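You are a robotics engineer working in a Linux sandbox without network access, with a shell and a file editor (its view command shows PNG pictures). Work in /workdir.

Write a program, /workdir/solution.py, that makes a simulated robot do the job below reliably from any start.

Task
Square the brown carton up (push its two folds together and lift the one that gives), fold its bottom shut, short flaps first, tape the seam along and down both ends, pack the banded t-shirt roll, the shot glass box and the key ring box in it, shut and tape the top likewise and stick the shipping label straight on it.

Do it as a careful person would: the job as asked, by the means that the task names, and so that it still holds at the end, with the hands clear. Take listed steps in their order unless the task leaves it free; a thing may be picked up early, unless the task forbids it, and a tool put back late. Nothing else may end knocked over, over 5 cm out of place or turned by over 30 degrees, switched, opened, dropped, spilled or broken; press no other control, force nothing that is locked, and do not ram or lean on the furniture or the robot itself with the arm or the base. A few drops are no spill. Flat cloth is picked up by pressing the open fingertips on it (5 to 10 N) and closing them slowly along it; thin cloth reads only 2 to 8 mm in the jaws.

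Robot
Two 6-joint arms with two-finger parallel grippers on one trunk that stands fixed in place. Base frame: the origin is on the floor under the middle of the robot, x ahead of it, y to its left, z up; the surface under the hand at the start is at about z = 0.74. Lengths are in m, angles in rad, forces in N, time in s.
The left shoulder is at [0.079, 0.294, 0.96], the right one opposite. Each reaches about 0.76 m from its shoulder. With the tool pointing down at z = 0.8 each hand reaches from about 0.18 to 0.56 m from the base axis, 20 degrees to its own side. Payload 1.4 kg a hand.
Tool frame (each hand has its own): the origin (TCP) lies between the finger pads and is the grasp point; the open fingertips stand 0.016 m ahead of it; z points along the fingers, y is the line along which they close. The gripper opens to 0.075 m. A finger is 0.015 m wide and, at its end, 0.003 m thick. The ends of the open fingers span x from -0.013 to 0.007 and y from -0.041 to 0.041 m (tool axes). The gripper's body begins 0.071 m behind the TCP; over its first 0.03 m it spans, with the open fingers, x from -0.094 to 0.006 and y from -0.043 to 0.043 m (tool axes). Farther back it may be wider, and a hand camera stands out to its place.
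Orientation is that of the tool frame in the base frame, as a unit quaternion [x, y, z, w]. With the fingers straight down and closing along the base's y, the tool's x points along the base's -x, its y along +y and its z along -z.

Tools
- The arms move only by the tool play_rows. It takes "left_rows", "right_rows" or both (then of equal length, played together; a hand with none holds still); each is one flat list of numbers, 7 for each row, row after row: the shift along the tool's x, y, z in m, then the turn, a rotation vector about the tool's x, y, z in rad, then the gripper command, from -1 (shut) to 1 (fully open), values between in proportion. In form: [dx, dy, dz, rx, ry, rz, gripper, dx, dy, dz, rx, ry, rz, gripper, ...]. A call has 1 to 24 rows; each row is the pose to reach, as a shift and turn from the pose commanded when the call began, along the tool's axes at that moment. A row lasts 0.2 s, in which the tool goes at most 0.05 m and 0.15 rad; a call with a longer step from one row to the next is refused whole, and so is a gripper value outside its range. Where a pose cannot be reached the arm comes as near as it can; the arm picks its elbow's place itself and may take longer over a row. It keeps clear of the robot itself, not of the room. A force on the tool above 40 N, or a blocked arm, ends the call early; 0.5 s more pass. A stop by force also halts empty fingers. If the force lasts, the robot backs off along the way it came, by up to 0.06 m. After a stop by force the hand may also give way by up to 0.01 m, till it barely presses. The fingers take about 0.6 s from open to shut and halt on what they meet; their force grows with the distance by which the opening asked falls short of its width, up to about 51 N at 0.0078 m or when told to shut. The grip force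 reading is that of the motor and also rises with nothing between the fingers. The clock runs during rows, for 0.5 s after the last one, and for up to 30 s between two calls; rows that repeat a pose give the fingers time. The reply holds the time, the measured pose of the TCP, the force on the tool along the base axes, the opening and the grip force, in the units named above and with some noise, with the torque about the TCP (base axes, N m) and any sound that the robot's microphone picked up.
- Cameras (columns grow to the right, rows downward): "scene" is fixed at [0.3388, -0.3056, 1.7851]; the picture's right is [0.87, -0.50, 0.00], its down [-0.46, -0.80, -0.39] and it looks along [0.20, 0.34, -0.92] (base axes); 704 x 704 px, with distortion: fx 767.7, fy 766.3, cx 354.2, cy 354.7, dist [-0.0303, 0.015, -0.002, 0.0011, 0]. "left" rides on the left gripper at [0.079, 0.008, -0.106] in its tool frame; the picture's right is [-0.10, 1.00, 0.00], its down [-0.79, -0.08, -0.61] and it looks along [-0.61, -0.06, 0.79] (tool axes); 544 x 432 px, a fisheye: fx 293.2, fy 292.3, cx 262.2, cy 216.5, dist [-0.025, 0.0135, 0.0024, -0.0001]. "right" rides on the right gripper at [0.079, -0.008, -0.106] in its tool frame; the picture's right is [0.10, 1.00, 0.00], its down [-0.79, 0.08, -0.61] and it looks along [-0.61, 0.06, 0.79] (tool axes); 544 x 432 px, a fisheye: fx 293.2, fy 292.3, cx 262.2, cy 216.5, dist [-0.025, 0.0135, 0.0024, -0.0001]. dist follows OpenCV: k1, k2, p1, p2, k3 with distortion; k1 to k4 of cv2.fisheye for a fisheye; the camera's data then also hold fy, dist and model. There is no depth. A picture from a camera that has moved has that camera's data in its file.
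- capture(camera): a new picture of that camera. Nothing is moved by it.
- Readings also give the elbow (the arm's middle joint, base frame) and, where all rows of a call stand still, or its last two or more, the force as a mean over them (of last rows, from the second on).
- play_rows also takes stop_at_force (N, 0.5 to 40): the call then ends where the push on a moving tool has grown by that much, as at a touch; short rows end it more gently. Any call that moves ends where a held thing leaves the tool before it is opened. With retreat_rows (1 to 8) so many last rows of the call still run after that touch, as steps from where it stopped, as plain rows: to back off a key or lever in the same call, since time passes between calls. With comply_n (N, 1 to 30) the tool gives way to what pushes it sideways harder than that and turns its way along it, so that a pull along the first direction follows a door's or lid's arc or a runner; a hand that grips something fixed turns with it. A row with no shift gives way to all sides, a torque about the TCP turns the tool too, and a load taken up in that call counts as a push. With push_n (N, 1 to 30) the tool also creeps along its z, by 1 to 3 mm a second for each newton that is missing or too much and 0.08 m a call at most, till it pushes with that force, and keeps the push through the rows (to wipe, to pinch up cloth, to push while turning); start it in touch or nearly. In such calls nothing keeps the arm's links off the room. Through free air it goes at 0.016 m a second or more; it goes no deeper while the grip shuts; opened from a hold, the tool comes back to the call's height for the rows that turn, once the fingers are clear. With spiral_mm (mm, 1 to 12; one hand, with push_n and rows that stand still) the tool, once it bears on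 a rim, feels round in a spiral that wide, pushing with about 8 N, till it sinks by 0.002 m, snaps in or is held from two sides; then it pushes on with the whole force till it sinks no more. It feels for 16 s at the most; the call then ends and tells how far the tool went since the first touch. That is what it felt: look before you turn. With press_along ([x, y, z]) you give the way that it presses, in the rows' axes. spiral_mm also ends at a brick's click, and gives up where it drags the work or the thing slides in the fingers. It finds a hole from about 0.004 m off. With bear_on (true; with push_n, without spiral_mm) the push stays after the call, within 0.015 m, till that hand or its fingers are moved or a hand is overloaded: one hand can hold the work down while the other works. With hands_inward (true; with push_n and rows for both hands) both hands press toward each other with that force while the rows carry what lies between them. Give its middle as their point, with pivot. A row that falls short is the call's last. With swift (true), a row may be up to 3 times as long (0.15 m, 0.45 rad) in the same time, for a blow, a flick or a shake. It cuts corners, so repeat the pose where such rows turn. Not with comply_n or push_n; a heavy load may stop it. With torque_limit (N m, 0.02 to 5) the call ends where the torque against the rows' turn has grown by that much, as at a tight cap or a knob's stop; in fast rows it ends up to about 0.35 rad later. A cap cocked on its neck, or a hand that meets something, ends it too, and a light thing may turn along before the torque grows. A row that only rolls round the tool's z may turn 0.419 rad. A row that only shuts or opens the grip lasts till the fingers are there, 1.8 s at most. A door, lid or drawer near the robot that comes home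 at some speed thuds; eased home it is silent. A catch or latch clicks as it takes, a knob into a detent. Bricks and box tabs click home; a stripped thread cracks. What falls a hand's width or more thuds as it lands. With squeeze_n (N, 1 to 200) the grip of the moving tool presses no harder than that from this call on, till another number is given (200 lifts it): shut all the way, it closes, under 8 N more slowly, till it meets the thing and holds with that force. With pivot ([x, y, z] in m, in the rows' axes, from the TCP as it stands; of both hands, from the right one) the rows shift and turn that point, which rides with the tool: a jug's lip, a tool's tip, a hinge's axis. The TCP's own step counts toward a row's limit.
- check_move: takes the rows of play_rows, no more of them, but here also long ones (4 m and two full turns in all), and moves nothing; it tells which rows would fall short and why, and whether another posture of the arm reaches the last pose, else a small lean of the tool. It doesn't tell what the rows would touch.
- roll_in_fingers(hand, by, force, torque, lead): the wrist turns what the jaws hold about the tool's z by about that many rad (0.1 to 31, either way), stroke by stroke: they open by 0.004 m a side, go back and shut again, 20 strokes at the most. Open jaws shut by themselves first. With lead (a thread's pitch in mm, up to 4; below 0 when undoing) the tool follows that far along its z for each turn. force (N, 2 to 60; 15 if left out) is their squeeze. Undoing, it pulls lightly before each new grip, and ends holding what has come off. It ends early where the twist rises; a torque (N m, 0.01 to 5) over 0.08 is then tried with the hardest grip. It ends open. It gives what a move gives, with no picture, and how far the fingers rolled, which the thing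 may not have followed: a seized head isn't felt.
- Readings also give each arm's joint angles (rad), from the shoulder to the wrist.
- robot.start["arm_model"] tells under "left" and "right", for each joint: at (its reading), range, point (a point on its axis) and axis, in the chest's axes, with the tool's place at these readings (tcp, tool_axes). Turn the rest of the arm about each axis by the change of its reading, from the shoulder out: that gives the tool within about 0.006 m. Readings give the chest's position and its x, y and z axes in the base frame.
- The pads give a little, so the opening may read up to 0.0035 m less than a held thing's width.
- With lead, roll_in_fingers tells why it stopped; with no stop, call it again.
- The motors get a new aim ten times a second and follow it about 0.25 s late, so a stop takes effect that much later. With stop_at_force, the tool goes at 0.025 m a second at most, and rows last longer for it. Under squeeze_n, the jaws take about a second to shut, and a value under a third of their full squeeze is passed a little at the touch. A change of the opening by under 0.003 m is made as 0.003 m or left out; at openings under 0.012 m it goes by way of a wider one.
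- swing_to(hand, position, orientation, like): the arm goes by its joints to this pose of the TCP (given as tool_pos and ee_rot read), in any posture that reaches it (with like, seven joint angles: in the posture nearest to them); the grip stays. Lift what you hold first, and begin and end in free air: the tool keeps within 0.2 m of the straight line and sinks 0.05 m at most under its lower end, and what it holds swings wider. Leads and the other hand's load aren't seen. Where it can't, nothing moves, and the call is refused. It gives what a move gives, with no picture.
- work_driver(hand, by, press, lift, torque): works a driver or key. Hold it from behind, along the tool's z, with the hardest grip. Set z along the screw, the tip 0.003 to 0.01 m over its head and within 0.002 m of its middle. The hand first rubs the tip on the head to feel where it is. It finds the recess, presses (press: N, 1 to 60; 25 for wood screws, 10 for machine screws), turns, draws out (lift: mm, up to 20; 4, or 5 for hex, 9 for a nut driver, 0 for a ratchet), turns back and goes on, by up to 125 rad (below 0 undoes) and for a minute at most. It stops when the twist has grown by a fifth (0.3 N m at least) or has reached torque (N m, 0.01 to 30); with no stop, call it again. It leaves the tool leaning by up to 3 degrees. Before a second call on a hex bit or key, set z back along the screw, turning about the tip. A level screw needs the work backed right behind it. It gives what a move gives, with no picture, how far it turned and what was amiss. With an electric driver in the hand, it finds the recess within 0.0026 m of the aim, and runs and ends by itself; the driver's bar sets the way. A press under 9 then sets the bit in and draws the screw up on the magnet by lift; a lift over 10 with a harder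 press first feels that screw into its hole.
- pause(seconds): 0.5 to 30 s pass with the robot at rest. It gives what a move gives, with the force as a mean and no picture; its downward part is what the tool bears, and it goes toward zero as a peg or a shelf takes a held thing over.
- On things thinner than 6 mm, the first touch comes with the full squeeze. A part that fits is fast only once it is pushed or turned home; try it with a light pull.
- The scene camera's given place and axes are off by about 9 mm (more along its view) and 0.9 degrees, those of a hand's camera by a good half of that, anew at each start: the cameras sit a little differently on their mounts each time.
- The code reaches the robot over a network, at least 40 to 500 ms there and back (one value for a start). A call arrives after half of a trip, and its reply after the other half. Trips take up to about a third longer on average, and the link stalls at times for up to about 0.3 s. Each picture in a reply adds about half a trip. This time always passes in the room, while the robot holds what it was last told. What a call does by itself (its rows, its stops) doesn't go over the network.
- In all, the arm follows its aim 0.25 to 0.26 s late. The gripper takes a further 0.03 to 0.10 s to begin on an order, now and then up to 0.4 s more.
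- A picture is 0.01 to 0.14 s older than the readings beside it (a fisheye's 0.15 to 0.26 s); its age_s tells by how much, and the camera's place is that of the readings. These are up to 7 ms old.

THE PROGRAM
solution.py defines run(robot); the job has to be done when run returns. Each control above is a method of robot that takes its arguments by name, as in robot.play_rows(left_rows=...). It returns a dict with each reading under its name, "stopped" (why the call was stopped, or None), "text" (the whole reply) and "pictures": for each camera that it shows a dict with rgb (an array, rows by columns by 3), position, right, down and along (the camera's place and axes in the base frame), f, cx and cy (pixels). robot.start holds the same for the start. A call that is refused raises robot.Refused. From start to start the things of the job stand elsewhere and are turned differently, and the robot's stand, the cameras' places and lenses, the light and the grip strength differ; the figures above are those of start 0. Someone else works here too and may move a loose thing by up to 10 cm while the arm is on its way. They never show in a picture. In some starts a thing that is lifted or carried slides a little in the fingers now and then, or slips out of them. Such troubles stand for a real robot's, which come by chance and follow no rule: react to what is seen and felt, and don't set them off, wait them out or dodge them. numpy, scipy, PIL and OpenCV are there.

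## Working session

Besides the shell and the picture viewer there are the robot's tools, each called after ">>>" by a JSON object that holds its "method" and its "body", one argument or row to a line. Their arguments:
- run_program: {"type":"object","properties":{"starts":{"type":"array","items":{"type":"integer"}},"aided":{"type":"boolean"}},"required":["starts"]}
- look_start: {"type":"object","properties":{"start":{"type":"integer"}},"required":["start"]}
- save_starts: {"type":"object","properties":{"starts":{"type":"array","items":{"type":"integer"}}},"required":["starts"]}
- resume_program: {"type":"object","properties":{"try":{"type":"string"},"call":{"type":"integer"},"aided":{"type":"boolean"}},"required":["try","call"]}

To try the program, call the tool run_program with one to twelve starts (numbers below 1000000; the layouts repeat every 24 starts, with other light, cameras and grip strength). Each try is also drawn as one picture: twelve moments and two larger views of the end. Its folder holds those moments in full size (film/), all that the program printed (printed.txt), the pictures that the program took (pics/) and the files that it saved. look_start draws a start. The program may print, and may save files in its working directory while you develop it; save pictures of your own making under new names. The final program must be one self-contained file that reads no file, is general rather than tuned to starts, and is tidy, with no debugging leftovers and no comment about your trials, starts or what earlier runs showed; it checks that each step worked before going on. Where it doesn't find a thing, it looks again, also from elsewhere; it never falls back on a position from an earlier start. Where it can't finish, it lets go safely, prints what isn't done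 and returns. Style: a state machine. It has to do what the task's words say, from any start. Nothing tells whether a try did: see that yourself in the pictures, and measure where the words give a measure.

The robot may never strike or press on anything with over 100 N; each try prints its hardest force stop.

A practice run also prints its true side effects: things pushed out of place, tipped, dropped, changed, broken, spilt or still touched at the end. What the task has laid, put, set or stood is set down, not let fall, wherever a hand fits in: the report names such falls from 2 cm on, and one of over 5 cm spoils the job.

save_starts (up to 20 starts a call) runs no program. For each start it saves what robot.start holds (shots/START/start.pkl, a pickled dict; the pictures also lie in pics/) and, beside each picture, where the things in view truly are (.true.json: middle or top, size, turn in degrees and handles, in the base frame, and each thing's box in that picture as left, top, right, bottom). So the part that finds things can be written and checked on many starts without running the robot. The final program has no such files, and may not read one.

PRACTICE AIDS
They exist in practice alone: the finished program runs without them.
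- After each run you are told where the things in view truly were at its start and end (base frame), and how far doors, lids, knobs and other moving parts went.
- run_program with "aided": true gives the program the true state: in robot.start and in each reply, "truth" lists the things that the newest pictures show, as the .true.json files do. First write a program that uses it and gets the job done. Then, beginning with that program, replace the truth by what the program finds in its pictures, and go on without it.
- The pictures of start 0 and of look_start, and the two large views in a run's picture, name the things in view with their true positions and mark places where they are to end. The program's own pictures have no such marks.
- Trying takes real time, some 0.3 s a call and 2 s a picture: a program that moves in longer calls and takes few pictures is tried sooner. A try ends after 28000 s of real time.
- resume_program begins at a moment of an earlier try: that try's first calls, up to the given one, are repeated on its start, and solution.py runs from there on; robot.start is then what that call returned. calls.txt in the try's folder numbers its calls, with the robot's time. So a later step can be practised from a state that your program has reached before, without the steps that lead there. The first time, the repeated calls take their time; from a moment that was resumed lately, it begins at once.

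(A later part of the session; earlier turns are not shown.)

```bash
cd /workdir; wc -l src/*; cat src/8_job.py
```

```text
   139 src/1_geometry.py
   370 src/2_arms.py
    94 src/3_things.py
    74 src/4_camera.py
   201 src/5_eyes.py
   205 src/5_eyes_carton.py
   128 src/6_calibration.py
   196 src/7_bench.py
   856 src/8_job.py
  2263 total
# ---------------------------------------------------------------------------------------------------- poses for steps

# Joint angles at which a hand's camera sees the table from many sides.
CALIBRATION_POSTURES = np.array([(-0.1, -0.8, 2.3, 0.7, 1.4, -1.3), (1.2, 0.6, 1.6, 1.0, 2.2, -1.2), (1.1, 0.6, 1.8, 0.7, 2.7, -0.7),
                                 (0.7, 0.4, 1.3, 1.0, 2.0, 1.0), (0.6, 0.6, 1.5, 0.8, 1.2, 1.4), (0.1, 0.0, 2.7, -0.6, 0.7, 1.1),
                                 (0.0, 0.5, 1.8, 1.2, 0.8, 1.5), (-0.5, 0.8, 1.4, 1.3, 0.8, 0.5)])
LATCH_SPOT, TAPE_SPOT, PACK_SPOT = (0.37, 0.06, 73), (0.43, 0.012, 23), (0.35, 0.025, 2)
FLATS = [lying(*spot, FLAT_SHEAR) for spot in grid(np.arange(0.42, 0.471, 0.01), np.arange(-0.04, 0.121, 0.02), range(60, 86, 5))]
CARTON_AREA = [box(level(x, y, TABLE, yaw), [-0.11, -0.08, 0], [0.11, 0.08, 0.25]) for x, y, yaw in (LATCH_SPOT, TAPE_SPOT, PACK_SPOT)]
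SPADE_JAWS, HOLD_JAWS = 0.05, 0.07

# The way (x, y, z, yaw) of the axis that the carton swings about: up till it hangs, then down as it rolls off its far edge.
SWING_WAY = ((0.43, 0.01, 0.87, 20), (0.42, 0.02, 0.90, 12), (0.39, 0.022, 0.915, 4), (0.385, 0.025, 0.885, 0), (0.355, 0.025, 0.865, 0),
             (0.33, 0.025, 0.828, 0))


def top_grip(height, lean=0, flip=0, tilt=0, along=0.0):
    """The grip on a good from above, across its width, in the good's frame."""
    return pose([along, 0, height], rot(UP, flip) @ rot(X, tilt) @ rot(Y, lean) @ DOWN)


def packing_grip(good, flip):
    return top_grip(good.grip_height, 7, flip) @ pose([0.008, 0, 0])


def carry_grip(lean):
    """The grip on the gun's handle that reaches it wherever it lies, in the gun's frame."""
    return pose([0.03, 0, -0.004], axes_zx([sin(lean), 0, -cos(lean)], -X))


def crease_frame(carton):
    """The frame on the table under the crease that the right wall turns about: x to the far end, y to the left fold."""
    crease = apply(carton.frame, [-HALF_LONG + HALF_WIDE * sin(carton.shear), 0, 0])
    return level(crease[0], crease[1], TABLE, yaw_of(carton.frame) - 90)


def pin_pose(C, x, z, lean=22):
    """The shut left fingers at the near edge of the lowest flap."""
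    return C @ tip([x, 0.11, z], axes_zx([sin(lean), 0, -cos(lean)], Y))


def spade_pose(C, angle, radius=None, along=-0.07):
    """The right hand's lower finger under the right wall, when that has risen by the angle."""
    radius = radius or max(0.136 - 0.0004 * angle, 0.128)
    place = [along, -radius * cos(angle) - 0.002 * sin(angle), 0.001 + radius * sin(angle)]
    axes = rot(UP, max(-15 - yaw_of(C), 0) * cos(angle / 2) ** 2) @ axes_zx([0, 1.4, -1], -X)
    return C @ tip(place, axes, FINGERTIP - np.sign(axes[2, 1]) * SPADE_JAWS / 2 * Y)


def pinch_pose(flap, along, lean, flip, depth=0.062, askew=0):
    """The pinch on a flap's free edge."""
    return flap @ pose([along, 0, depth], rot(X, askew) @ axes_zy([sin(lean), 0, -cos(lean)], flip * Y))


def on_flap(carton, k, angle, along, radius=0.058, off=0.004):
    """The place just outside a flap that is folded in by the angle."""
    return apply(carton.flap(k, angle), [along, -off, radius])


def flap_push(carton, k, angle, force):
    """A push that folds a flap, kept steep so that it does not shove the carton away."""
    return force * (0.6 * cos(angle) * carton.hinge(k)[:3, 1] - UP)


def hold_pose(S, place, across, pitch):
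    """The open right fingers astride the seam, in the frame S of the carton's top."""
    axes = axes_zx([cos(across) * cos(pitch), sin(across) * cos(pitch), -sin(pitch)], -heading(across))
    return S @ tip(place, axes, FINGERTIP + 0.007 * X)


def label_spot(carton):
    """The frame in which the label is to lie: along the carton's top, a little beside the seam."""
    return raised(carton.frame, HALF_HIGH) @ pose([0, 0.022, 0])


def wiper_pose(S, s, y, z=0.0):
    return S @ tip([s, y, z], axes_zx([-0.1, -0.7, -1], Y))


def nip_pose(L, place, pitch, askew, flip, jaws=0.0):
    """The tip of the lower finger at a place in a label's frame, with the jaws one above the other."""
    return L @ tip(place, rot(Y, pitch) @ axes_zy(heading(askew), flip * UP), FINGERTIP - flip * jaws / 2 * Y)


# ------------------------------------------------------------------------------------------------------------ taping

class Stroke:
    """One stroke of the tape gun, whose roller finds the carton's top, walls and edges by feel.

    The roller's places are given in the frame S of the carton's top: s along the seam, z above the top, y beside the seam."""

    WAY_IN = ((-0.03, 0.045, 85, 0.11), (-0.075, 0.035, 94, 0.052), (-0.125, 0.027, 94, 0.025, 5), (-0.141, 0, 94, 0.012, 5))
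    ROUND_EDGE = ((0, -0.007), (0, -0.002), (0, 0.001), (0, 0.004), (0, 0.007), (0.001, 0.009), (0.002, 0.011), (0.004, 0.012),
                  (0.006, 0.014), (0.009, 0.015), (0.012, 0.016), (0.013, 0.017), (0.013, 0.017))

    def __init__(self, arm, eyes, S):
        self.arm, self.eyes, self.S, self.along = arm, eyes, S, S[:3, 0]
        self.grip, self.sounds, self.top, self.near_wall = raised(arm.held.grip, 0.004), arm.rig.sounds, 0.0, None

    def pose(self, s, z, slope, y=0.0, lean=0):
        """The hand's pose with the gun's handle raised by the slope and leaning to +y."""
        x_axis, y_axis = -X * cos(slope) - UP * sin(slope), -X * sin(slope) + UP * cos(slope)
        axes = rot(X, -lean) @ np.column_stack([x_axis, y_axis, np.cross(x_axis, y_axis)])
        return self.S @ tip([s, y, self.top + z], axes, ROLLER) @ self.grip

    def move(self, places, push=None, **pace):
        self.arm.move([self.pose(*place) for place in places], push, **pace)

    def roller(self):
        s, _, z = apply(inv(self.S) @ self.arm.at @ inv(self.grip), ROLLER)
        return s, z - self.top

    def check_grip(self):
        seen = gun_grip(self.eyes.hand(self.arm), self.arm.at)
        if np.linalg.norm(apply(self.grip @ inv(seen), ROLLER) - ROLLER) > 0.006:
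            self.grip = seen

    def expect(self, rips, on_top=False):
        """Makes sure that tape has been heard to come off the roll, and has not snapped."""
        note("roller", 1000 * np.array(self.roller()), self.sounds.count("rip"))
        if on_top and abs(self.roller()[1] - ROLLER_RADIUS) > 0.014:
            raise Trouble("the roller does not run on the carton")
        if "snap" in self.sounds or self.sounds.count("rip") < rips:
            raise Trouble("the tape does not take hold")

    def up_near_end(self):
        self.check_grip()
        self.move([self.WAY_IN[1], (-0.075, 0.006, 94, 0.052)], [ORIGIN, -4 * UP], step=0.006, hold=2)
        self.top = self.roller()[1] - ROLLER_RADIUS
        note("top", self.top)
        # The hanging gun strains the wrist. So the way down ends with a small rise and the push with a lean, which let friction bear a part.
        beside_wall = [(-0.141, z, 94, -0.004, 5) for z in (-0.044, -0.044, -0.04, -0.036)]
        self.move([*self.WAY_IN[1:], *beside_wall], ORIGIN, step=0.02)
        self.check_grip()
        self.sounds.clear()
        push = 4 * self.along
        self.move([(-0.11, -0.036, 94, -0.004, 5)] * 5, [push] * 3 + [push + lean * self.S[:3, 1] for lean in (0.6, 1.2)], step=0.006, hold=1)
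        check("wall", self.S)
        self.expect(0)
        wall = self.near_wall = self.roller()[0]
        for higher in (0, 0.006):
            edge = [(wall + s, z + higher, 94, 0, 5) for s, z in self.ROUND_EDGE]
            self.move([*edge, (wall + 0.021, ROLLER_RADIUS, 95, 0, 4)], [push + 0.5 * UP, *[2.5 * self.along] * (len(edge) - 1), -5.5 * UP], step=0.006)
            note("  edge", 1000 * (self.roller() - np.array([wall, 0])))
            if self.roller()[1] > 0.005:
                break
        else:
            raise Trouble("the roller does not get over the edge")
        self.move([(wall + 0.055, ROLLER_RADIUS, 98)], step=0.008)
        check("top", self.S)
        self.expect(3, on_top=True)

    def along_seam(self):
        self.check_grip()
        self.move([(0.0, ROLLER_RADIUS, 90), (0.06, ROLLER_RADIUS + 0.005, 50)], step=0.01, turn=3.5)
        check("mid", self.S)
        self.expect(6, on_top=True)

    def down_far_end(self):
        self.check_grip()
        self.move([(self.near_wall + 0.195, ROLLER_RADIUS + 0.007, 42)], step=0.01, turn=3.5)
        z = self.roller()[1]
        for s in self.near_wall + np.arange(0.2, 0.28, 0.005):
            self.move([(s, z, 42)])
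            if self.roller()[1] < z - 0.005:
                break
        note("far edge", s - self.near_wall)
        self.move([(self.roller()[0], z - 0.025, 42)], -5 * self.along, step=0.005)
        wall, laid = self.roller()[0], self.sounds.count("rip")
        self.move([(wall, z - 0.012, 42)], step=0.005)
        self.move([(wall, z - 0.03, 42), (wall, z - 0.054, 42)], -5 * self.along - 1.5 * UP, step=0.006)
        check("down", self.S)
        self.expect(laid + 1)
        z = self.roller()[1]
        self.move([(wall + 0.01, z, 45), (wall + 0.045, z + 0.01, 55), (wall + 0.035, 0.05, 60)], ORIGIN, step=0.012)
        note("sounds", Counter(self.sounds))

    def withdraw(self):
        """After a setback: takes the gun off the wall or top that it is at, and up above the carton."""
        s, z = self.roller()
        if self.arm.opening < HANDLE_WIDTH / 2:
            return
        if s < -0.09:
            self.move([(-0.141, min(z, 0), 94, 0.012, 5), *self.WAY_IN[::-1]], ORIGIN, step=0.02)
        else:
            off = moved(self.arm.at, max(0.15 - s, 0) * (z < 0 < s - 0.09) * self.along)
            self.arm.move([off, raised(off, 0.05 - z)], ORIGIN, step=0.015)


# --------------------------------------------------------------------------------------------------------------- job

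class Job(Bench):
    """The state machine. Each state looks at how things stand, does one step, checks it and names the next state."""

    TRIES = 4
    STEPS = ("square the carton up", "fold and tape the bottom", "pack the goods", "fold and tape the top",
             "put the tape gun back", "stick the label on")
    AFTER_SETBACK = {"prise": "place_flat", "square_up": "place_flat", "stand_up": "place_flat", "fold_short": "open_long", "latch": "open_long",
                     "open_long": "close", "shut_long": "close", "tape": "close"}

    def __init__(self, robot):
        super().__init__(robot)
        self.state, self.steps_done, self.setbacks = "calibrate", 0, Counter()
        self.gun_home = self.gun_stand = self.opening_area = None
        self.to_park, self.to_pack = list(GOODS), list(GOODS)

    @property
    def task(self):
        return self.state, self.steps_done, len(self.to_park), len(self.to_pack)

    def run(self):
        while self.state:
            try:
                self.step()
            except Trouble as trouble:
                print(f"{self.state}: {trouble}")
                self.let_go()
                self.setbacks[self.task] += 1
                if self.setbacks[self.task] >= self.TRIES:
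                    print("Not done: " + "; ".join(self.STEPS[self.steps_done:]))
                    return
                self.state = self.AFTER_SETBACK.get(self.state, self.state)

    def step(self):
        if self.left.held or self.right.held:
            raise Trouble("a hand is not free")
        self.state = getattr(self, self.state)()

    def calibrate(self):
        """Works out how far the arms and cameras are off, from how the hands' cameras see the things on the table."""
        for arm in self.arms:
            self.swing_out(arm)
        scene, hand_views = self.eyes.scene(), []
        places = {name: T for name in LOOKS if (T := find_thing(scene, name)) is not None}
        if flat := find_flat(scene):
            places[CARTON] = level(*flat.frame[:3, 3], yaw_of(flat.frame))
        for arm in self.arms:
            for T in Links(arm.side).forward(CALIBRATION_POSTURES)[0]:
                self.travel(arm, T, 0.0, 0.015)
                arm.move(T, hold=1)
                view = self.eyes.hand(arm)
                hand_views.append((arm.side, arm.read, view))
            self.swing_out(arm)
        marks, after = landmarks(scene, places), self.eyes.scene()
        unmoved = [(middle, look) for middle, look in marks if look.likeness(after, look.points + middle * [1, 1, 0]) > 0.85]
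        if len(unmoved) < max(len(marks) - 2, 5):
            raise Trouble("the things have moved meanwhile")
        self.eyes.calibration = calibrated(scene, unmoved, hand_views)
        for arm in self.arms:
            arm.adopt(self.eyes.calibration.links[arm.side])
        return "survey"

    def survey(self):
        """Finds all things, maps the clutter, and picks the places for opening the carton and for the tape gun."""
        for arm in self.arms:
            self.swing_out(arm)
        table, view = WHOLE_TABLE, self.eyes.scene()
        carton, places = find_flat(view) or self.search(CARTON, find_flat, table[np.abs(table[:, 1] - 0.05) < 0.2]), {}
        for name in LOOKS:
            places[name] = find_thing(view, name)
            if places[name] is None:
                side = 1 if name == GUN or (name in GOODS and GOODS[name].hand == "left") else -1
                places[name] = self.search(name, lambda other: find_thing(other, name), table[side * table[:, 1] > 0])
        self.carton, self.places, self.gun_home = carton, places, places[GUN]
        corners = ((self.left, 0.55, 0.44), (self.left, 0.3, 0.36), (self.right, 0.3, -0.36))
        self.clutter = clutter_map([view, *(self.peer(arm, np.array([x, y, TABLE])) for arm, x, y in corners)], self.room().boxes)
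        grips = [[TAPE_GRIP], [carry_grip(lean) for lean in (15, 25, 35)]]
        spots = grid(np.arange(0.34, 0.59, 0.015), np.arange(0.15, 0.37, 0.015), np.arange(50, 101, 10))
        self.gun_stand = self.free_spot(GUN, spots, level(0.47, 0.26, GUN_HEIGHT, 70), self.left, grips, Room(CARTON_AREA, self.clutter))
        flat = max(FLATS, key=lambda flat: self.opening_room(flat, self.room(CARTON, *GOODS)))
        self.opening_area = [flat.boxes()[0], box(crease_frame(flat), [-0.09, -0.27, 0], [0.05, 0, 0.02])]
        return "park"

    def park(self):
        """Moves the next good out of the area that the carton and the gun need."""
        if not self.to_park:
            return "place_flat"
        name = self.to_park[0]
        good = GOODS[name]
        arm, tool, packing = getattr(self, good.hand), hand_balls(jaws_for(name)), [packing_grip(good, flip) for flip in (0, 180)]
        room = Room(self.room(name).boxes + CARTON_AREA + self.opening_area + thing_boxes(GUN, self.gun_stand), self.clutter)

        def grip_for(place):
            def poses(*option):
                return [backed(place @ top_grip(good.grip_height, *option), back) for back in (0, 0.065)]
< truncated lines 297-587 >
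...rm: [*fingers(arm, range(95, 34, -10)), raised(*fingers(arm, [35]), 0.04)] for arm in self.arms})
        self.carton = carton.folded(0, 53).folded(2, 53)
        if min(self.find_carton().flaps[k] for k in SHORT_FLAPS) < 40:
            raise Trouble("a short flap has sprung back")
        return "latch"

    def latch(self):
        """Holds both short flaps down with the left fingers while the first long flap is folded over their edges."""
        left, right, carton, F = self.left, self.right, self.carton, self.carton.frame

        def skid(height, aside=-0.028):
            return F @ tip([-0.058, aside, 0.047 + height], axes_zx([-cos(47), 0, -sin(47)], UP), FINGERTIP - 0.013 * X)

        def end_pinch(lean):
            """The pinch on the long flap's near end: the flatter it is, the better the hand clears the other long flap."""
            bends = [pinch_pose(carton.flap(1, angle), 0.085, -lean, -1) for angle in np.linspace(carton.flaps[1], 72, 12)]
            return [raised(backed(bends[0], 0.01), 0.035), *bends, backed(bends[-1], 0.045)]

        def finger(angle):
            return tip(on_flap(carton, 1, angle, -0.04), F[:3, :3] @ axes_zx([-0.5, -0.6, -1], Y))

        lean = max((lean for lean in range(66, 77) if right.reach(end_pinch(lean)).min() > 0.08), default=66)
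        note("lean", lean)
        before, grip, *bent, after = end_pinch(lean)
        self.rest(right)
        self.travel(left, skid(0.06, -0.008), 0.0, 0.012)
        left.load = Load(point=np.array([-0.05, 0, -0.025]))
        left.move([skid(0.04, -0.008), skid(0.02, -0.012), skid(0.008), skid(-0.008)], [ORIGIN, -3 * UP, -4 * UP, -5 * UP], step=0.008)
        if left.miss > 0.025:
            raise Trouble("the fingers do not get down on the short flaps")
        self.carton = carton.folded(0, 90).folded(2, 90)
        check("skid")
        self.travel(right, before, 0.05, 0.012)
        right.move(grip, step=0.02)
        if right.grip(0) < 0.0012:
            raise Trouble("the flap is not in the jaws")
        right.move(bent, hold=2)
        if not right.pinching:
            right.move(bent[::-2] + [grip])
            raise Trouble("the flap does not give")
        self.carton = self.carton.folded(1, 70)
        check("bent")
        left.move(skid(0.075), ORIGIN, step=0.02)
        left.load = Load()
        self.travel(left, raised(finger(70), 0.025), 0.0, 0.012)
        left.move([finger(72)] * 2, [ORIGIN, flap_push(carton, 1, 72, 5)], step=0.008)
        check("finger")
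        right.grip(0.016)
        right.move(after, step=0.02)
        left.move([finger(80), finger(90)], [flap_push(carton, 1, 80, 6), -7 * UP], step=0.008, hold=2)
        check("pressed")
        left.move([*(finger(a) for a in (80, 60, 40, 25)), raised(finger(25), 0.03)], ORIGIN)
        self.carton = self.carton.folded(1, 40).folded(0, 86).folded(2, 86)
        if min(self.find_carton().flaps[k] for k in SHORT_FLAPS) < 75:
            raise Trouble("a short flap has not stayed under the long one")
        return "shut_long"

    def shut_long(self):
        """Folds both long flaps down and holds them with the right fingers astride the seam."""
        self.find(GUN)
        self.find_carton()
        if not self.at_spot(TAPE_SPOT):
            self.fold(self.right, 3, TAPE_SPOT)
        if self.carton.flaps[3] < (30 if self.to_pack else 22):
            self.fold(self.right, 3, TAPE_SPOT, 77 if self.to_pack else 65)
        left, right, carton, F = self.left, self.right, self.carton, self.carton.frame

        def finger(angle):
            return tip(on_flap(carton, 1, angle, 0.055, 0.06), F[:3, :3] @ axes_zx([0.4, -0.9, -1], Y))

        def fork(angle):
            return hold_pose(F, apply(inv(F), on_flap(carton, 3, angle, 0.067, 0.056)) + heading(145) * HOLD_JAWS / 2, 55, 42)

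        self.rest(right)
        self.travel(left, moved(finger(carton.flaps[1] - 15), 0.01 * F[:3, 1]), 0.0, 0.015)
        self.travel(right, raised(fork(carton.flaps[3] - 10), 0.04), HOLD_JAWS, 0.015)
        right.move(fork(carton.flaps[3] - 10), step=0.02)
        steps = (((38, 0), (30, 0)), ((50, 2), (40, 1.5)), ((60, 3), (46, 2.5)), ((75, 4.5), (46, 2.5)), ((90, 7), (46, 2.5)),
                 ((90, 7), (60, 3.5)), ((90, 7), (75, 4.5)), ((90, 7), (90, 7)))
        self.rig.go({left: [finger(a) for (a, _), _ in steps], right: [fork(a) for _, (a, _) in steps]}, step=0.006,
                    push={left: [flap_push(carton, 1, *step) for step, _ in steps], right: [flap_push(carton, 3, *step) for _, step in steps]})
        check("shut")
        self.rig.go({}, push={left: ORIGIN, right: -14 * UP})
        left.move(raised(finger(85), 0.05))
        self.carton = replace(carton, shear=0.0, flaps=(90.0,) * 4)
        S = raised(self.find_carton([left], find_held_shut).frame, HALF_HIGH)
        _, beside, above = apply(inv(S) @ right.at, FINGERTIP + grid([0.007], [-HOLD_JAWS / 2, HOLD_JAWS / 2], [0])).T
        note("held", beside, above)
        if above.max() > 0.008 or min(beside.max(), -beside.min()) < 0.006:
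            raise Trouble("the fingers do not hold both long flaps down")
        return "tape"

    def tape(self):
        """Lays one strip up the near end, along the seam and down the far end, while the right hand holds the carton."""
        left, right, S = self.left, self.right, raised(self.carton.frame, HALF_HIGH)
        self.pick_up(GUN, left, lambda place: TAPE_GRIP, [left])
        stroke, hold = Stroke(left, self.eyes, S), hold_pose(S, [-0.055, -0.005, 0], 45, 55)
        self.travel(left, stroke.pose(*Stroke.WAY_IN[0]))
        try:
            stroke.up_near_end()
            right.move([right.goal, raised(right.goal, 0.03)], ORIGIN, step=0.02)
            self.travel(right, hold_pose(S, [-0.07, -0.10, 0.03], 55, 45), margin=0.012)
            stroke.along_seam()
            self.travel(right, raised(hold, 0.025), margin=0.012)
            right.move([hold, hold], [ORIGIN, -14 * UP], step=0.008)
            stroke.down_far_end()
        except Trouble:
            stroke.withdraw()
            raise
        right.move([right.goal, raised(right.goal, 0.04)], ORIGIN, step=0.02)
        self.set_down(left, self.gun_stand)
        carton = self.find_carton()
        note("taped", seam_taped(self.view, carton))
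        if min(carton.flaps) < 80 or seam_taped(self.view, carton) < 0.85:
            raise Trouble("the tape does not cover the seam")
        self.steps_done += 1
        return "turn_over" if self.to_pack else "return_gun"

    def turn_over(self):
        """Lifts the carton between two fingertips, low on its long walls, so that its own weight swings it upright."""
        if max(self.find_carton(finder=find_half_shut).flaps) < 45:
            return "pack"
        F = self.carton.frame
        first = (*apply(F, [0.014 + 0.005 * self.setbacks[self.task], 0, -0.038]), yaw_of(F))

        def fingers(arm, stop, out=0.0):
            axes = axes_zx([0.23, -0.82 * arm.side, -0.52], -X)
            return level(*stop) @ tip([0, arm.side * (HALF_WIDE + out), 0], axes, FINGERTIP + 0.007 * X)

        def carry(stops, **pace):
            self.rig.go({arm: [fingers(arm, stop) for stop in stops] for arm in self.arms}, **pace,
                        push={arm: [0.5 * UP - 12 * arm.side * heading(stop[3] + 90) for stop in stops] for arm in self.arms})

        for arm in self.arms:
            self.travel(arm, fingers(arm, first, 0.03), 0.0)
        self.rig.go({arm: fingers(arm, first) for arm in self.arms}, step=0.01)
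        carry([first], hold=2)
        carry(SWING_WAY[:3], step=0.005, hold=10)
        check("hanging")
        carry(SWING_WAY[3:], step=0.008)
        self.rig.go({}, push=dict.fromkeys(self.arms, ORIGIN))
        self.rig.go({arm: fingers(arm, SWING_WAY[-1], 0.03) for arm in self.arms}, step=0.015)
        self.carton = self.carton.reversed().at(level(*PACK_SPOT[:2], TABLE + HALF_HIGH, PACK_SPOT[2]))
        if max(self.find_carton(finder=find_half_shut).flaps) > 45:
            raise Trouble("the carton has not come over")
        return "pack"

    def in_carton(self, name):
        """Whether a good left the hand between the carton's walls, and is not seen anywhere else."""
        def within(T):
            return T is None or (np.abs(apply(inv(self.carton.frame), T[:3, 3])[:2]) < [HALF_LONG + 0.015, HALF_WIDE + 0.015]).all()

        return within(self.places[name]) and within(find_thing(self.view, name))

    def pack(self):
        """Lays the roll along the right wall and stacks the two boxes along the left one."""
        if not self.to_pack:
            self.steps_done = 3
            return "close"
        name = self.to_pack[0]
        good = GOODS[name]
        arm = getattr(self, good.hand)
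        self.find_carton()
        if self.in_carton(name):
            del self.places[self.to_pack.pop(0)]
            return "pack"
        if not self.at_spot(PACK_SPOT, 0.025, 14):
            self.fold(self.right, 3, PACK_SPOT)
        self.find(name)
        inside = level(*self.carton.frame[:2, 3], TABLE + 2 * BOARD, yaw_of(self.carton.frame))

        def grip_for(place):
            return max((packing_grip(good, flip) for flip in (0, 180)), key=lambda grip: arm.reach([place @ grip, raised(place @ grip, 0.07)]).min())

        self.rest(arm.other)
        self.pick_up(name, arm, grip_for)
        low = sum(other.size[2] for n, other in GOODS.items() if n not in self.to_pack and other.hand == good.hand) + good.grip_height + 0.003
        stops = ((0, 0, 0.225, -10, 15), (-0.02, 0.5, 0.13, 5, good.lean), (-0.02, 0.7, 0.09, 9, good.lean),
                 (-0.007, 0.85, 0.06, 8, good.lean), (-0.01, 1, 0, 7, good.lean))

        def way_in(steeper):
            return [inside @ pose([x, -arm.side * share * good.side, max(z, low)], rot(X, -arm.side * lean) @ rot(Y, pitch - steeper * (z > 0)) @ DOWN)
                    for x, share, z, pitch, lean in stops]

        way = way_in(*choose(arm, way_in, grid((0, 4, 8)), self.room(CARTON), hand_balls(0), lambda steeper: 0.02 * steeper))
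        self.travel(arm, way[0], margin=0.015)
        try:
            arm.move(way[1:4], step=0.015)
            arm.move(way[4], step=0.01, hold=1)
            note("low", arm.at[:3, 3] - way[4][:3, 3])
            if arm.at[2, 3] - way[4][2, 3] > 0.02:
                raise Trouble(f"the {name} does not get down into the carton")
            arm.load = Load()
            arm.grip(arm.opening + 0.012)
            arm.held, self.places[name] = None, inside
        finally:
            arm.move([T for T in way[3:0:-1] if T[2, 3] > arm.at[2, 3]] + way[:1], step=0.02)
        return "pack"

    def return_gun(self):
        self.move_gun(self.gun_home)
        self.steps_done = 5
        return "label"

    def label(self):
        """Peels the label off by its free end, lays it on the carton far end first, and holds it while the fingers slide out."""
        left, right, S = self.left, self.right, label_spot(self.find_carton())
        if label_error(self.view, S) is not None:
            return "wipe"
        L, goal = self.find(LABEL), S @ pose(-0.002 * X)

        def nip_place(slope):
            chord = LABEL_LENGTH / 2 - LABEL_NIP[0] - 0.002 * slope / 40
            return np.array([LABEL_LENGTH / 2 - chord * cos(slope), 0, chord * sin(slope)])

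        def lay(slope, askew, flip, jaws=0.0):
            return nip_pose(goal, nip_place(slope), 24, askew, flip, jaws)

        def way_in(*option):
            return [backed(nip_pose(L, LABEL_NIP, *option), back) for back in (0.04, 0)]

        holds = [hold for hold in itertools.product(range(-30, 41, 10), (1, -1))
                 if right.reach([lay(40, *hold), moved(lay(4, *hold), -0.04 * goal[:3, 0])]).min() > 0.12]
        pitch, *hold = choose(right, way_in, [(pitch, *hold) for pitch in range(20, 56, 5) for hold in holds], self.room(LABEL), hand_balls(0.04),
                              lambda pitch, askew, _: 0.006 * abs(pitch - 25) + 0.004 * abs(askew))
        note("label", pitch, hold)
        (before, nip), flip = way_in(pitch, *hold), hold[1]
        self.swing_out(left, apply(goal, grid([-0.06, 0, 0.06], [-0.04, 0, 0.04], [0.03, 0.08])), 20)
        self.travel(right, before, 0.04, 0.015)
        right.move(nip, step=0.01, hold=1)
        right.settle(nip)
        right.grip(0.016)
        right.move(raised(right.goal, 0.012 * sin(pitch)))
        right.grip(0)
        right.move([moved(nip, L[:3, :3] @ shift) for shift in ([-0.003, 0, 0.025], [-0.01, 0, 0.06], [-0.03, 0, 0.12])], step=0.012)
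        right.load = Load(np.array([[0, -flip * 0.005, 0.05, 0.035], [0, -flip * 0.02, 0.09, 0.035]]))
        self.travel(right, raised(lay(40, *hold), 0.025), margin=0.015)
        right.load, view = Load(), self.eyes.scene()
        error = label_error(view, goal @ pose(nip_place(40) + 0.025 * UP - LABEL_NIP), (22, 30, 38))
        if error is None and find_thing(view, LABEL, L) is not None:
            raise Trouble("the label has stayed on its feeder")
        if error is not None and (abs(yaw_of(error)) > 2.5 or abs(error[1, 3]) > 0.005):
            goal = goal @ inv(level(0, error[1, 3], 0, yaw_of(error)))
        right.move(raised(lay(40, *hold), 0.015), step=0.015)
        right.move([raised(lay(40, *hold), -0.003)] + [lay(slope, *hold) for slope in (30, 20, 12, 4)], step=0.007)
        self.travel(left, wiper_pose(S, 0.015, 0, 0.03), 0.04, 0.015)
        left.move(wiper_pose(S, 0.015, 0), -6 * UP, step=0.01, hold=2)
        right.jaws = 0.012
        right.move(lay(4, *hold, 0.012), hold=3)
        out = moved(lay(4, *hold, 0.012), -0.04 * goal[:3, 0])
        right.move([out, raised(out, 0.03)], step=0.008)
        self.rest(right, 20)
        left.move(raised(left.goal, 0.012), ORIGIN, step=0.02)
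        return "wipe"

    def wipe(self):
        """Wipes the label down from its middle outward."""
        left, S = self.left, label_spot(self.carton)
        self.rest(self.right, 20)
        self.travel(left, wiper_pose(S, 0, 0, 0.012), 0.04, 0.015)
        for y in (0, -0.024, 0.024):
            left.move(wiper_pose(S, 0, y, 0.012), step=0.02)
            left.move([wiper_pose(S, s, y) for s in (0, 0.032, -0.032)], -6 * UP, step=0.01)
            left.move(raised(left.goal, 0.012), ORIGIN, step=0.02)
        self.rest(left, 20)
        return "inspect"

    def inspect(self):
        """Looks whether the label lies straight on the shut carton, with both hands clear."""
        S = label_spot(self.find_carton())
        error = self.search(LABEL, lambda view: label_error(view, S), apply(S, PRINT_LOOK.points[::50] * [1, 1, 0]))
        if abs(yaw_of(error)) > 5:
            print(f"The label is {abs(yaw_of(error)):.0f} degrees askew.")
        for arm in self.arms:
            self.rest(arm, 20)
        self.steps_done = 6
        return None


def run(robot):
    Job(robot).run()
```

```bash
cd /workdir; sed -n 295,590p src/8_job.py
```

```text
            spots = grid(np.arange(0.24, 0.62, 0.02), arm.side * np.arange(0.18, 0.6, 0.02), np.arange(-180, 180, 15))
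            liked = level(0.27, arm.side * 0.32, TABLE, 0 if grip[0, 0] < 0 else 180)
            self.set_down(arm, self.free_spot(name, spots, liked, arm, [[grip], packing], room))
        self.to_park.pop(0)
        return "park"

    def opening_room(self, flat, room):
        """How much room the hands and the walls have if the flat carton is opened where it is (1 for a comfortable amount)."""
        C = crease_frame(flat)
        pins = [pin_pose(C, -0.139, 0.025, 33), pin_pose(C, -0.12, -0.012)]
        spades = [spade_pose(C, 0, 0.172), spade_pose(C, 5, 0.18), spade_pose(C, 5, 0.175, -0.03), spade_pose(C, 140, along=-0.03)]
        hand = room.clearances(self.right, self.right.solve(spades)[0], hand_balls(SPADE_JAWS))[:, 1 + len(STAND):].min()
        walls = np.vstack([box_points(flat.boxes()[0], 8), apply(C, grid(np.linspace(-0.125, 0.125, 8), [0.26], [0.05]))])
        return min(self.left.reach(pins).min() / 0.2, self.right.reach(spades).min() / 0.2, hand / 0.02 + 0.5, room.distances(walls).min() / 0.025)

    def slide_flat(self, goal):
        """One stroke of two pressing fingertips that takes the flat carton toward a goal, by 50 degrees at most."""
        yaw = yaw_of(self.carton.frame)
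        turn = wrapped(yaw_of(goal) - yaw)
        stroke = turn / np.ceil(max(abs(turn), 1) / 50)
        start, end = level(*self.carton.frame[:2, 3], TABLE, yaw), level(*goal[:2, 3], TABLE, yaw + stroke)
        room, outline = self.room(CARTON), grid(np.linspace(-0.18, 0.18, 9), np.linspace(-0.125, 0.125, 7), [0.005])

        def way_by(dx, dy, late):
            middle = level(*(start[:2, 3] + end[:2, 3]) / 2 + [dx, dy], TABLE, yaw + late * stroke)
            last = end if stroke == turn else moved(end, [dx, dy, 0])
            return [blend(A, B, t) for A, B in ((start, middle), (middle, last)) for t in (0.34, 0.67, 1)]

        def cost(option):
            points = np.array([apply(T, outline) for T in way_by(*option)])
            clear = np.minimum(room.distances(points).min((1, 2)), points[..., 0].min(1) - 0.165)
            return np.hypot(*option[:2]) + 0.02 * abs(option[2] - 0.5) + 5 * np.maximum(0.012 - clear, 0).sum()

        way = way_by(*min(itertools.product((0, -0.02, 0.02, 0.04), np.arange(-0.06, 0.061, 0.02), (0.5, 0.1, 0.9)), key=cost))

        def finger_way(arm):
            def poses(lean, swing):
                outward = arm.side * heading(90 - yaw - stroke / 2 + swing)
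                spot = outward / np.abs(outward[:2] / [0.15, 0.1]).max()
                return [tip(apply(T, spot), axes_zx([sin(lean), -0.25 * arm.side, -cos(lean)], -X)) for T in (start, *way)]

            options = grid(range(-10, 41, 5), range(-30, 31, 10))
            return poses(*choose(arm, poses, options, room, hand_balls(0), lambda lean, swing: 0.004 * (abs(lean) + abs(swing))))

        fingers = {arm: finger_way(arm) for arm in self.arms}
        for arm, poses in fingers.items():
            self.travel(arm, raised(poses[0], 0.045), 0.0)
        self.rig.go({arm: [raised(poses[0], 0.006)] * 2 for arm, poses in fingers.items()}, step=0.008, hold=1,
                    push=dict.fromkeys(self.arms, [ORIGIN, -5 * UP]))
        fingers = {arm: np.array([moved(T, (arm.at - poses[0])[:3, 3]) for T in poses]) for arm, poses in fingers.items()}
        self.rig.go({arm: poses[1:] for arm, poses in fingers.items()}, step=0.012, hold=1,
                    push={arm: 2 * unit(np.diff(poses[:, :3, 3], axis=0) + 1e-6) - 5 * UP for arm, poses in fingers.items()})
        for _ in range(2):
            lags = {arm: (poses[-1] - arm.at)[:3, 3] * [1, 1, 0] for arm, poses in fingers.items()}
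            note("lags", [(1000 * lag).round() for lag in lags.values()])
            self.rig.go({arm: moved(arm.goal, np.clip(lag, -0.012, 0.012)) for arm, lag in lags.items()}, step=0.006)
        self.rig.go({arm: [arm.at, raised(arm.at, 0.045)] for arm in self.arms}, step=0.02, push=dict.fromkeys(self.arms, ORIGIN))
        self.carton = lying(*way[-1][:2, 3], yaw_of(way[-1]), FLAT_SHEAR)

    def place_flat(self):
        """Slides the flat carton to where it can be opened, with its bottom end toward the robot."""
        for _ in range(8):
            carton = self.find_carton()
            if carton.standing:
                return "fetch_gun"
            if carton.shear < 78:
                return "square_up" if carton.shear > 15 else "stand_up"
            now, *rooms = np.minimum([self.opening_room(flat, self.room(CARTON)) for flat in (carton, *FLATS)], 1.3)
            note("opening room", now, max(rooms))
            if now > min(max(rooms) - 0.35, 0.8) and 53 < yaw_of(carton.frame) < 92:
                return "prise"
            self.slide_flat(FLATS[np.argmax([room - np.dot(apart(flat.frame, carton.frame), (1, 0.003)) for flat, room in zip(FLATS, rooms)])].frame)
        raise Trouble("the flat carton does not follow the fingers")

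    def prise(self):
        """Pins the lowest flap by the ledge that juts out, then pushes the right fold toward the left one and lifts it."""
        left, right, C = self.left, self.right, crease_frame(self.carton)
        feel = {left: pin_pose(C, -0.139, 0), right: spade_pose(C, 0, 0.172)}
        for arm, jaws in zip(self.arms, (0.0, SPADE_JAWS)):
            self.travel(arm, raised(feel[arm], 0.025), jaws, 0.015)
        self.rig.go({arm: raised(T, -0.007) for arm, T in feel.items()}, step=0.003, hold=1)
        floor = {arm: arm.at[2, 3] - T[2, 3] for arm, T in feel.items()}
        hover = {left: raised(feel[left], floor[left] + 0.004), right: raised(feel[right], floor[right] + 0.002)}
        self.rig.go(hover, step=0.005)
        for arm, T in hover.items():
            arm.settle(T, 2)
        left.move(moved(left.goal, 0.018 * C[:3, 0]), step=0.003)
        note("slid", left.at[2, 3] - feel[left][2, 3] - floor[left])
        ledge = moved(left.goal, 0.003 * C[:3, 0] - 0.005 * UP)
        left.move([ledge, ledge], [ORIGIN, 3 * C[:3, 0] - 12 * UP], step=0.003, hold=1)
        note("ledge", left.at[2, 3] - feel[left][2, 3] - floor[left], list(floor.values()), apply(inv(C) @ left.at, FINGERTIP))
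        if left.at[2, 3] - feel[left][2, 3] - floor[left] > 0.0048:
            raise Trouble("the fingers have missed the ledge")

        def spade(angle):
            return raised(spade_pose(C, angle), (floor[right] + 0.001) * cos(angle))

        right.move(spade(0), step=0.004)
        right.move([spade(a) for a in range(2, 25, 2)])
        note("lag", right.at[:3, 3] - right.goal[:3, 3])
        if right.goal[2, 3] - right.at[2, 3] < 0.007:
            raise Trouble("the fold rises without the walls opening")
        right.move([spade(a) for a in range(26, 47, 2)], hold=2)
        check("up")
        right.move([spade(a) for a in range(40, 4, -5)] + [spade_pose(C, 5, 0.18)], step=0.02)
        self.unpin()
        self.carton = lying(*apply(C, [0.005, HALF_LONG - HALF_WIDE * sin(77), 0])[:2], yaw_of(C) + 90, 77.0)
        check("prised")
        return "square_up"

    def unpin(self):
        self.left.move([self.left.at, raised(backed(self.left.at, 0.03), 0.005)], ORIGIN, step=0.01)

    def square_up(self):
        """Pins the lowest flap further in and takes the walls well past square, from where they spring back to it."""
        left, right, C = self.left, self.right, crease_frame(self.carton)
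        risen = np.clip(82 - self.carton.shear, 3, 50)

        def spade(angle, radius=None):
            return spade_pose(C, angle, radius, -0.03)

        self.travel(left, pin_pose(C, -0.139, 0.025, 33), 0.0, 0.015)
        self.travel(right, spade(risen, 0.177), SPADE_JAWS, 0.015)
        pin = pin_pose(C, -0.111, 0, 33)
        left.move([pin_pose(C, -0.135, 0.013, 33), raised(pin, 0.013), pin, pin], [ORIGIN] * 3 + [-15 * UP], step=0.005, hold=1)
        note("pin", left.at[2, 3] - pin[2, 3])
        right.move(spade(risen), step=0.01)
        right.move([spade(a) for a in np.linspace(risen, 140, 30)], hold=4)
        check("over")
        right.move([spade(a) for a in range(135, 54, -10)] + [spade(45, 0.16)])
        self.unpin()
        self.carton = lying(*apply(C, [0, HALF_LONG, 0])[:2], yaw_of(C) + 90, 4.0)
        if abs(self.find_carton().shear) > 15:
            raise Trouble("the carton has not stayed square")
        return "stand_up"

    def stand_up(self):
        """Takes the tube by its upper bottom flap and stands it up, bottom upward."""
        right, carton = self.right, self.carton
        goal = carton.at(level(*LATCH_SPOT[:2], TABLE + 0.125, LATCH_SPOT[2]))

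        def way(along, lean, flip, askew):
            poses = []
            for t, lift in ((0, 0), (0, 0.06), (0.25, 0.075), (0.5, 0.075), (0.75, 0.06), (1, 0.03), (1, 0)):
                flap = carton.at(raised(blend(carton.frame, goal.frame, t), lift)).flap(3, 0)
                poses.append(pinch_pose(flap, along, lean, flip, 0.054, askew + t * (5 - askew)))
            return [backed(poses[0], 0.055), *poses, backed(poses[-1], 0.05)]

        options = itertools.product(np.arange(-0.025, 0.051, 0.0125), range(20, 51, 5), (1, -1), (10, 14, 18, 22))
        best = choose(right, way, options, self.room(CARTON), hand_balls(0.02),
                      lambda along, lean, flip, askew: 2 * abs(along) + 0.002 * lean + 0.012 * askew)
        note("stand", best)
        before, grip, *lifted, down, after = way(*best)
        self.rest(self.left)
        self.travel(right, before, 0.06, 0.015)
        right.move(grip, step=0.015)
        if right.grip(0) < 0.0012:
            raise Trouble("the flap is not in the jaws")
        right.move(lifted, step=0.025, turn=5)
        right.move(down, step=0.01, hold=1)
        right.grip(0.04)
        right.move(after)
        self.carton = goal
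        if not self.find_carton().standing:
            raise Trouble("the carton does not stand")
        self.steps_done = 1
        return "fetch_gun"

    def move_gun(self, goal):
        """Carries the gun to a place, with a change of grip on the way if no one grip suits both ends."""
        left, room, grips = self.left, self.room(GUN), [carry_grip(lean) for lean in range(0, 61, 5)]

        def eases(place):
            poses = [[T, backed(T, 0.065), raised(T, 0.06)] for T in place @ grips]
            return np.minimum(ease(left, poses, room, hand_balls(0.03)), 0.35) - 0.002 * np.arange(len(grips))

        for _ in range(4):
            place, stop = self.find(GUN), goal
            if near(place, goal, 0.02, 8):
                return
            here, there = eases(place), eases(goal)
            if np.minimum(here, there).max() < min(0.2, here.max() - 0.05, there.max() - 0.05):
                spots = grid(np.arange(0.42, 0.6, 0.015), np.arange(0.2, 0.37, 0.015), np.arange(0, 71, 10))
                stop = self.free_spot(GUN, spots, blend(place, goal, 0.5), left, [[grips[np.argmax(end)]] for end in (here, there)], room)
            self.pick_up(GUN, left, lambda T: grips[np.argmax(np.minimum(eases(T), eases(stop)))])
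            self.set_down(left, stop)
        raise Trouble("the tape gun does not get to its place")

    def fetch_gun(self):
        """Lays the tape gun where the left hand can take it the way that taping needs."""
        self.move_gun(self.gun_stand)
        return "close"

    def close(self):
        """Looks how far the flaps at the upper end are folded."""
        short = min(self.find_carton().flaps[k] for k in SHORT_FLAPS)
        return "fold_short" if short < 40 else "latch" if short < 75 else "shut_long"

    def open_long(self):
        """After a setback: bends the long flaps back out if they lean into the short flaps' way."""
        flaps = self.find_carton().flaps
        for k in LONG_FLAPS:
            if flaps[k] > 4 and min(flaps[i] for i in SHORT_FLAPS) < 75:
                self.fold(max(self.arms, key=lambda arm: len(self.pinches(arm, k, LATCH_SPOT))), k, LATCH_SPOT, -20 - 0.4 * flaps[k])
        return "close"

    def at_spot(self, spot, distance=0.016, angle=4.5):
        return near(self.carton.frame, level(spot[0], spot[1], self.carton.frame[2, 3], spot[2]), distance, angle)

    def slid_to(self, spot):
        return self.carton if self.at_spot(spot) else self.carton.at(level(spot[0], spot[1], self.carton.frame[2, 3], spot[2]))

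    def pinches(self, arm, k, spot, by_end=False):
        """The pinches (along, lean, flip) on a flap that a hand can reach, both now and with the carton at a spot."""
        span = 0.08 if k in LONG_FLAPS else 0.03
        options = grid([-0.093], range(54, 71, 4), [1]) if by_end else grid(np.linspace(-span, span, 5), range(-50, 51, 10), (1, -1))
        poses = np.array([[pinch_pose(carton.flap(k), *option) for carton in (self.carton, self.slid_to(spot))] for option in options])
        return options[arm.reach(np.hstack([poses, poses @ pose(-0.045 * UP)])).min(1) > 0.08]

    def fold(self, arm, k, spot, angle=None):
        """Pinches a flap, slides the carton by it to a spot, and breaks its crease by bending it to the angle.
        If that flap is out of reach, the carton is first fetched by another."""
        by_end = k in LONG_FLAPS and (angle or 0) > 0
        if not len(self.pinches(arm, k, spot, by_end)) and not self.at_spot(LATCH_SPOT):
            others = [(len(self.pinches(hand, i, LATCH_SPOT)), hand, i) for hand in self.arms for i in range(4) if self.carton.flaps[i] < 50]
            count, hand, i = max(others, key=lambda other: other[0], default=(0, arm, k))
            if count:
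                self.fold(hand, i, LATCH_SPOT)
        here, there, options = self.carton, self.slid_to(spot), self.pinches(arm, k, spot, by_end)
        if not len(options):
            raise Trouble(f"the {arm.name} hand cannot reach the flap")
        now = here.flaps[k]
        last = now if angle is None else angle

        def poses(*option):
            first, *later = (pinch_pose(flap, *option) for flap in (here.flap(k), there.flap(k), there.flap(k, last)))
            return [backed(first, 0.045), first, *later]

        room = Room(self.room(CARTON).boxes + there.boxes(k), self.clutter)
        grip = choose(arm, lambda *o: poses(*o)[2:], options, room, hand_balls(0.004), lambda along, lean, flip: 0.001 * abs(lean) + 0.5 * abs(along))
        note("fold", arm.name, k, grip)
        self.rest(arm.other)
        self.travel(arm, poses(*grip)[0], 0.05, 0.015)
        arm.move(poses(*grip)[1], step=0.02)
        if arm.grip(0) < 0.0012:
            raise Trouble("the flap is not in the jaws")
        if there is not here:
            way = [raised(pinch_pose(here.at(blend(here.frame, there.frame, t)).flap(k), *grip), 0.004) for t in (0.25, 0.5, 0.75, 1)]
            arm.move(way, step=0.02, turn=4.5)
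            arm.settle(way[-1])
            self.carton = there
        if angle is not None:
            arm.move([pinch_pose(there.flap(k, a), *grip) for a in np.linspace(now, angle, 9)[1:]], hold=2)
            blocked = not arm.pinching
            last = now if blocked else max(now, angle / 2) if angle > 0 else angle / 4
            arm.move([pinch_pose(there.flap(k, a), *grip) for a in np.linspace(angle, last, 4)[1:]])
            if blocked:
                raise Trouble("the flap does not give")
        arm.grip(0.04)
        arm.move(backed(pinch_pose(there.flap(k, last), *grip), 0.05))
        self.carton = there.folded(k, last)
        self.find_carton()

    def fold_short(self):
        """Breaks the creases of the short flaps and sweeps both in past square, so that they stay half shut."""
        for k in SHORT_FLAPS:
            if self.carton.flaps[k] < 15:
                self.fold(self.left, k, LATCH_SPOT, 50)
        if not self.at_spot(LATCH_SPOT):
            self.fold(self.right, 3, LATCH_SPOT)
        carton = self.carton

        def fingers(arm, angles):
            s, k = arm.side, 0 if arm is self.left else 2
            axes = [rot(X, -7.5 - 2.5 * s) @ axes_zx([-s * sin(22 - 0.07 * a), 0, -cos(22 - 0.07 * a)], Y) for a in angles]
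            return [tip(on_flap(carton, k, a, 0.025 * s), carton.frame[:3, :3] @ R) for a, R in zip(angles, axes)]

        for arm in self.arms:
            self.travel(arm, fingers(arm, [5])[0], 0.0, 0.012)
        self.rig.go({arm: fingers(arm, range(10, 106, 5)) for arm in self.arms}, hold=2)
        check("swept")
        self.rig.go({arm: [*fingers(arm, range(95, 34, -10)), raised(*fingers(arm, [35]), 0.04)] for arm in self.arms})
        self.carton = carton.folded(0, 53).folded(2, 53)
        if min(self.find_carton().flaps[k] for k in SHORT_FLAPS) < 40:
            raise Trouble("a short flap has sprung back")
        return "latch"

    def latch(self):
        """Holds both short flaps down with the left fingers while the first long flap is folded over their edges."""
        left, right, carton, F = self.left, self.right, self.carton, self.carton.frame

        def skid(height, aside=-0.028):
            return F @ tip([-0.058, aside, 0.047 + height], axes_zx([-cos(47), 0, -sin(47)], UP), FINGERTIP - 0.013 * X)

        def end_pinch(lean):
            """The pinch on the long flap's near end: the flatter it is, the better the hand clears the other long flap."""
```

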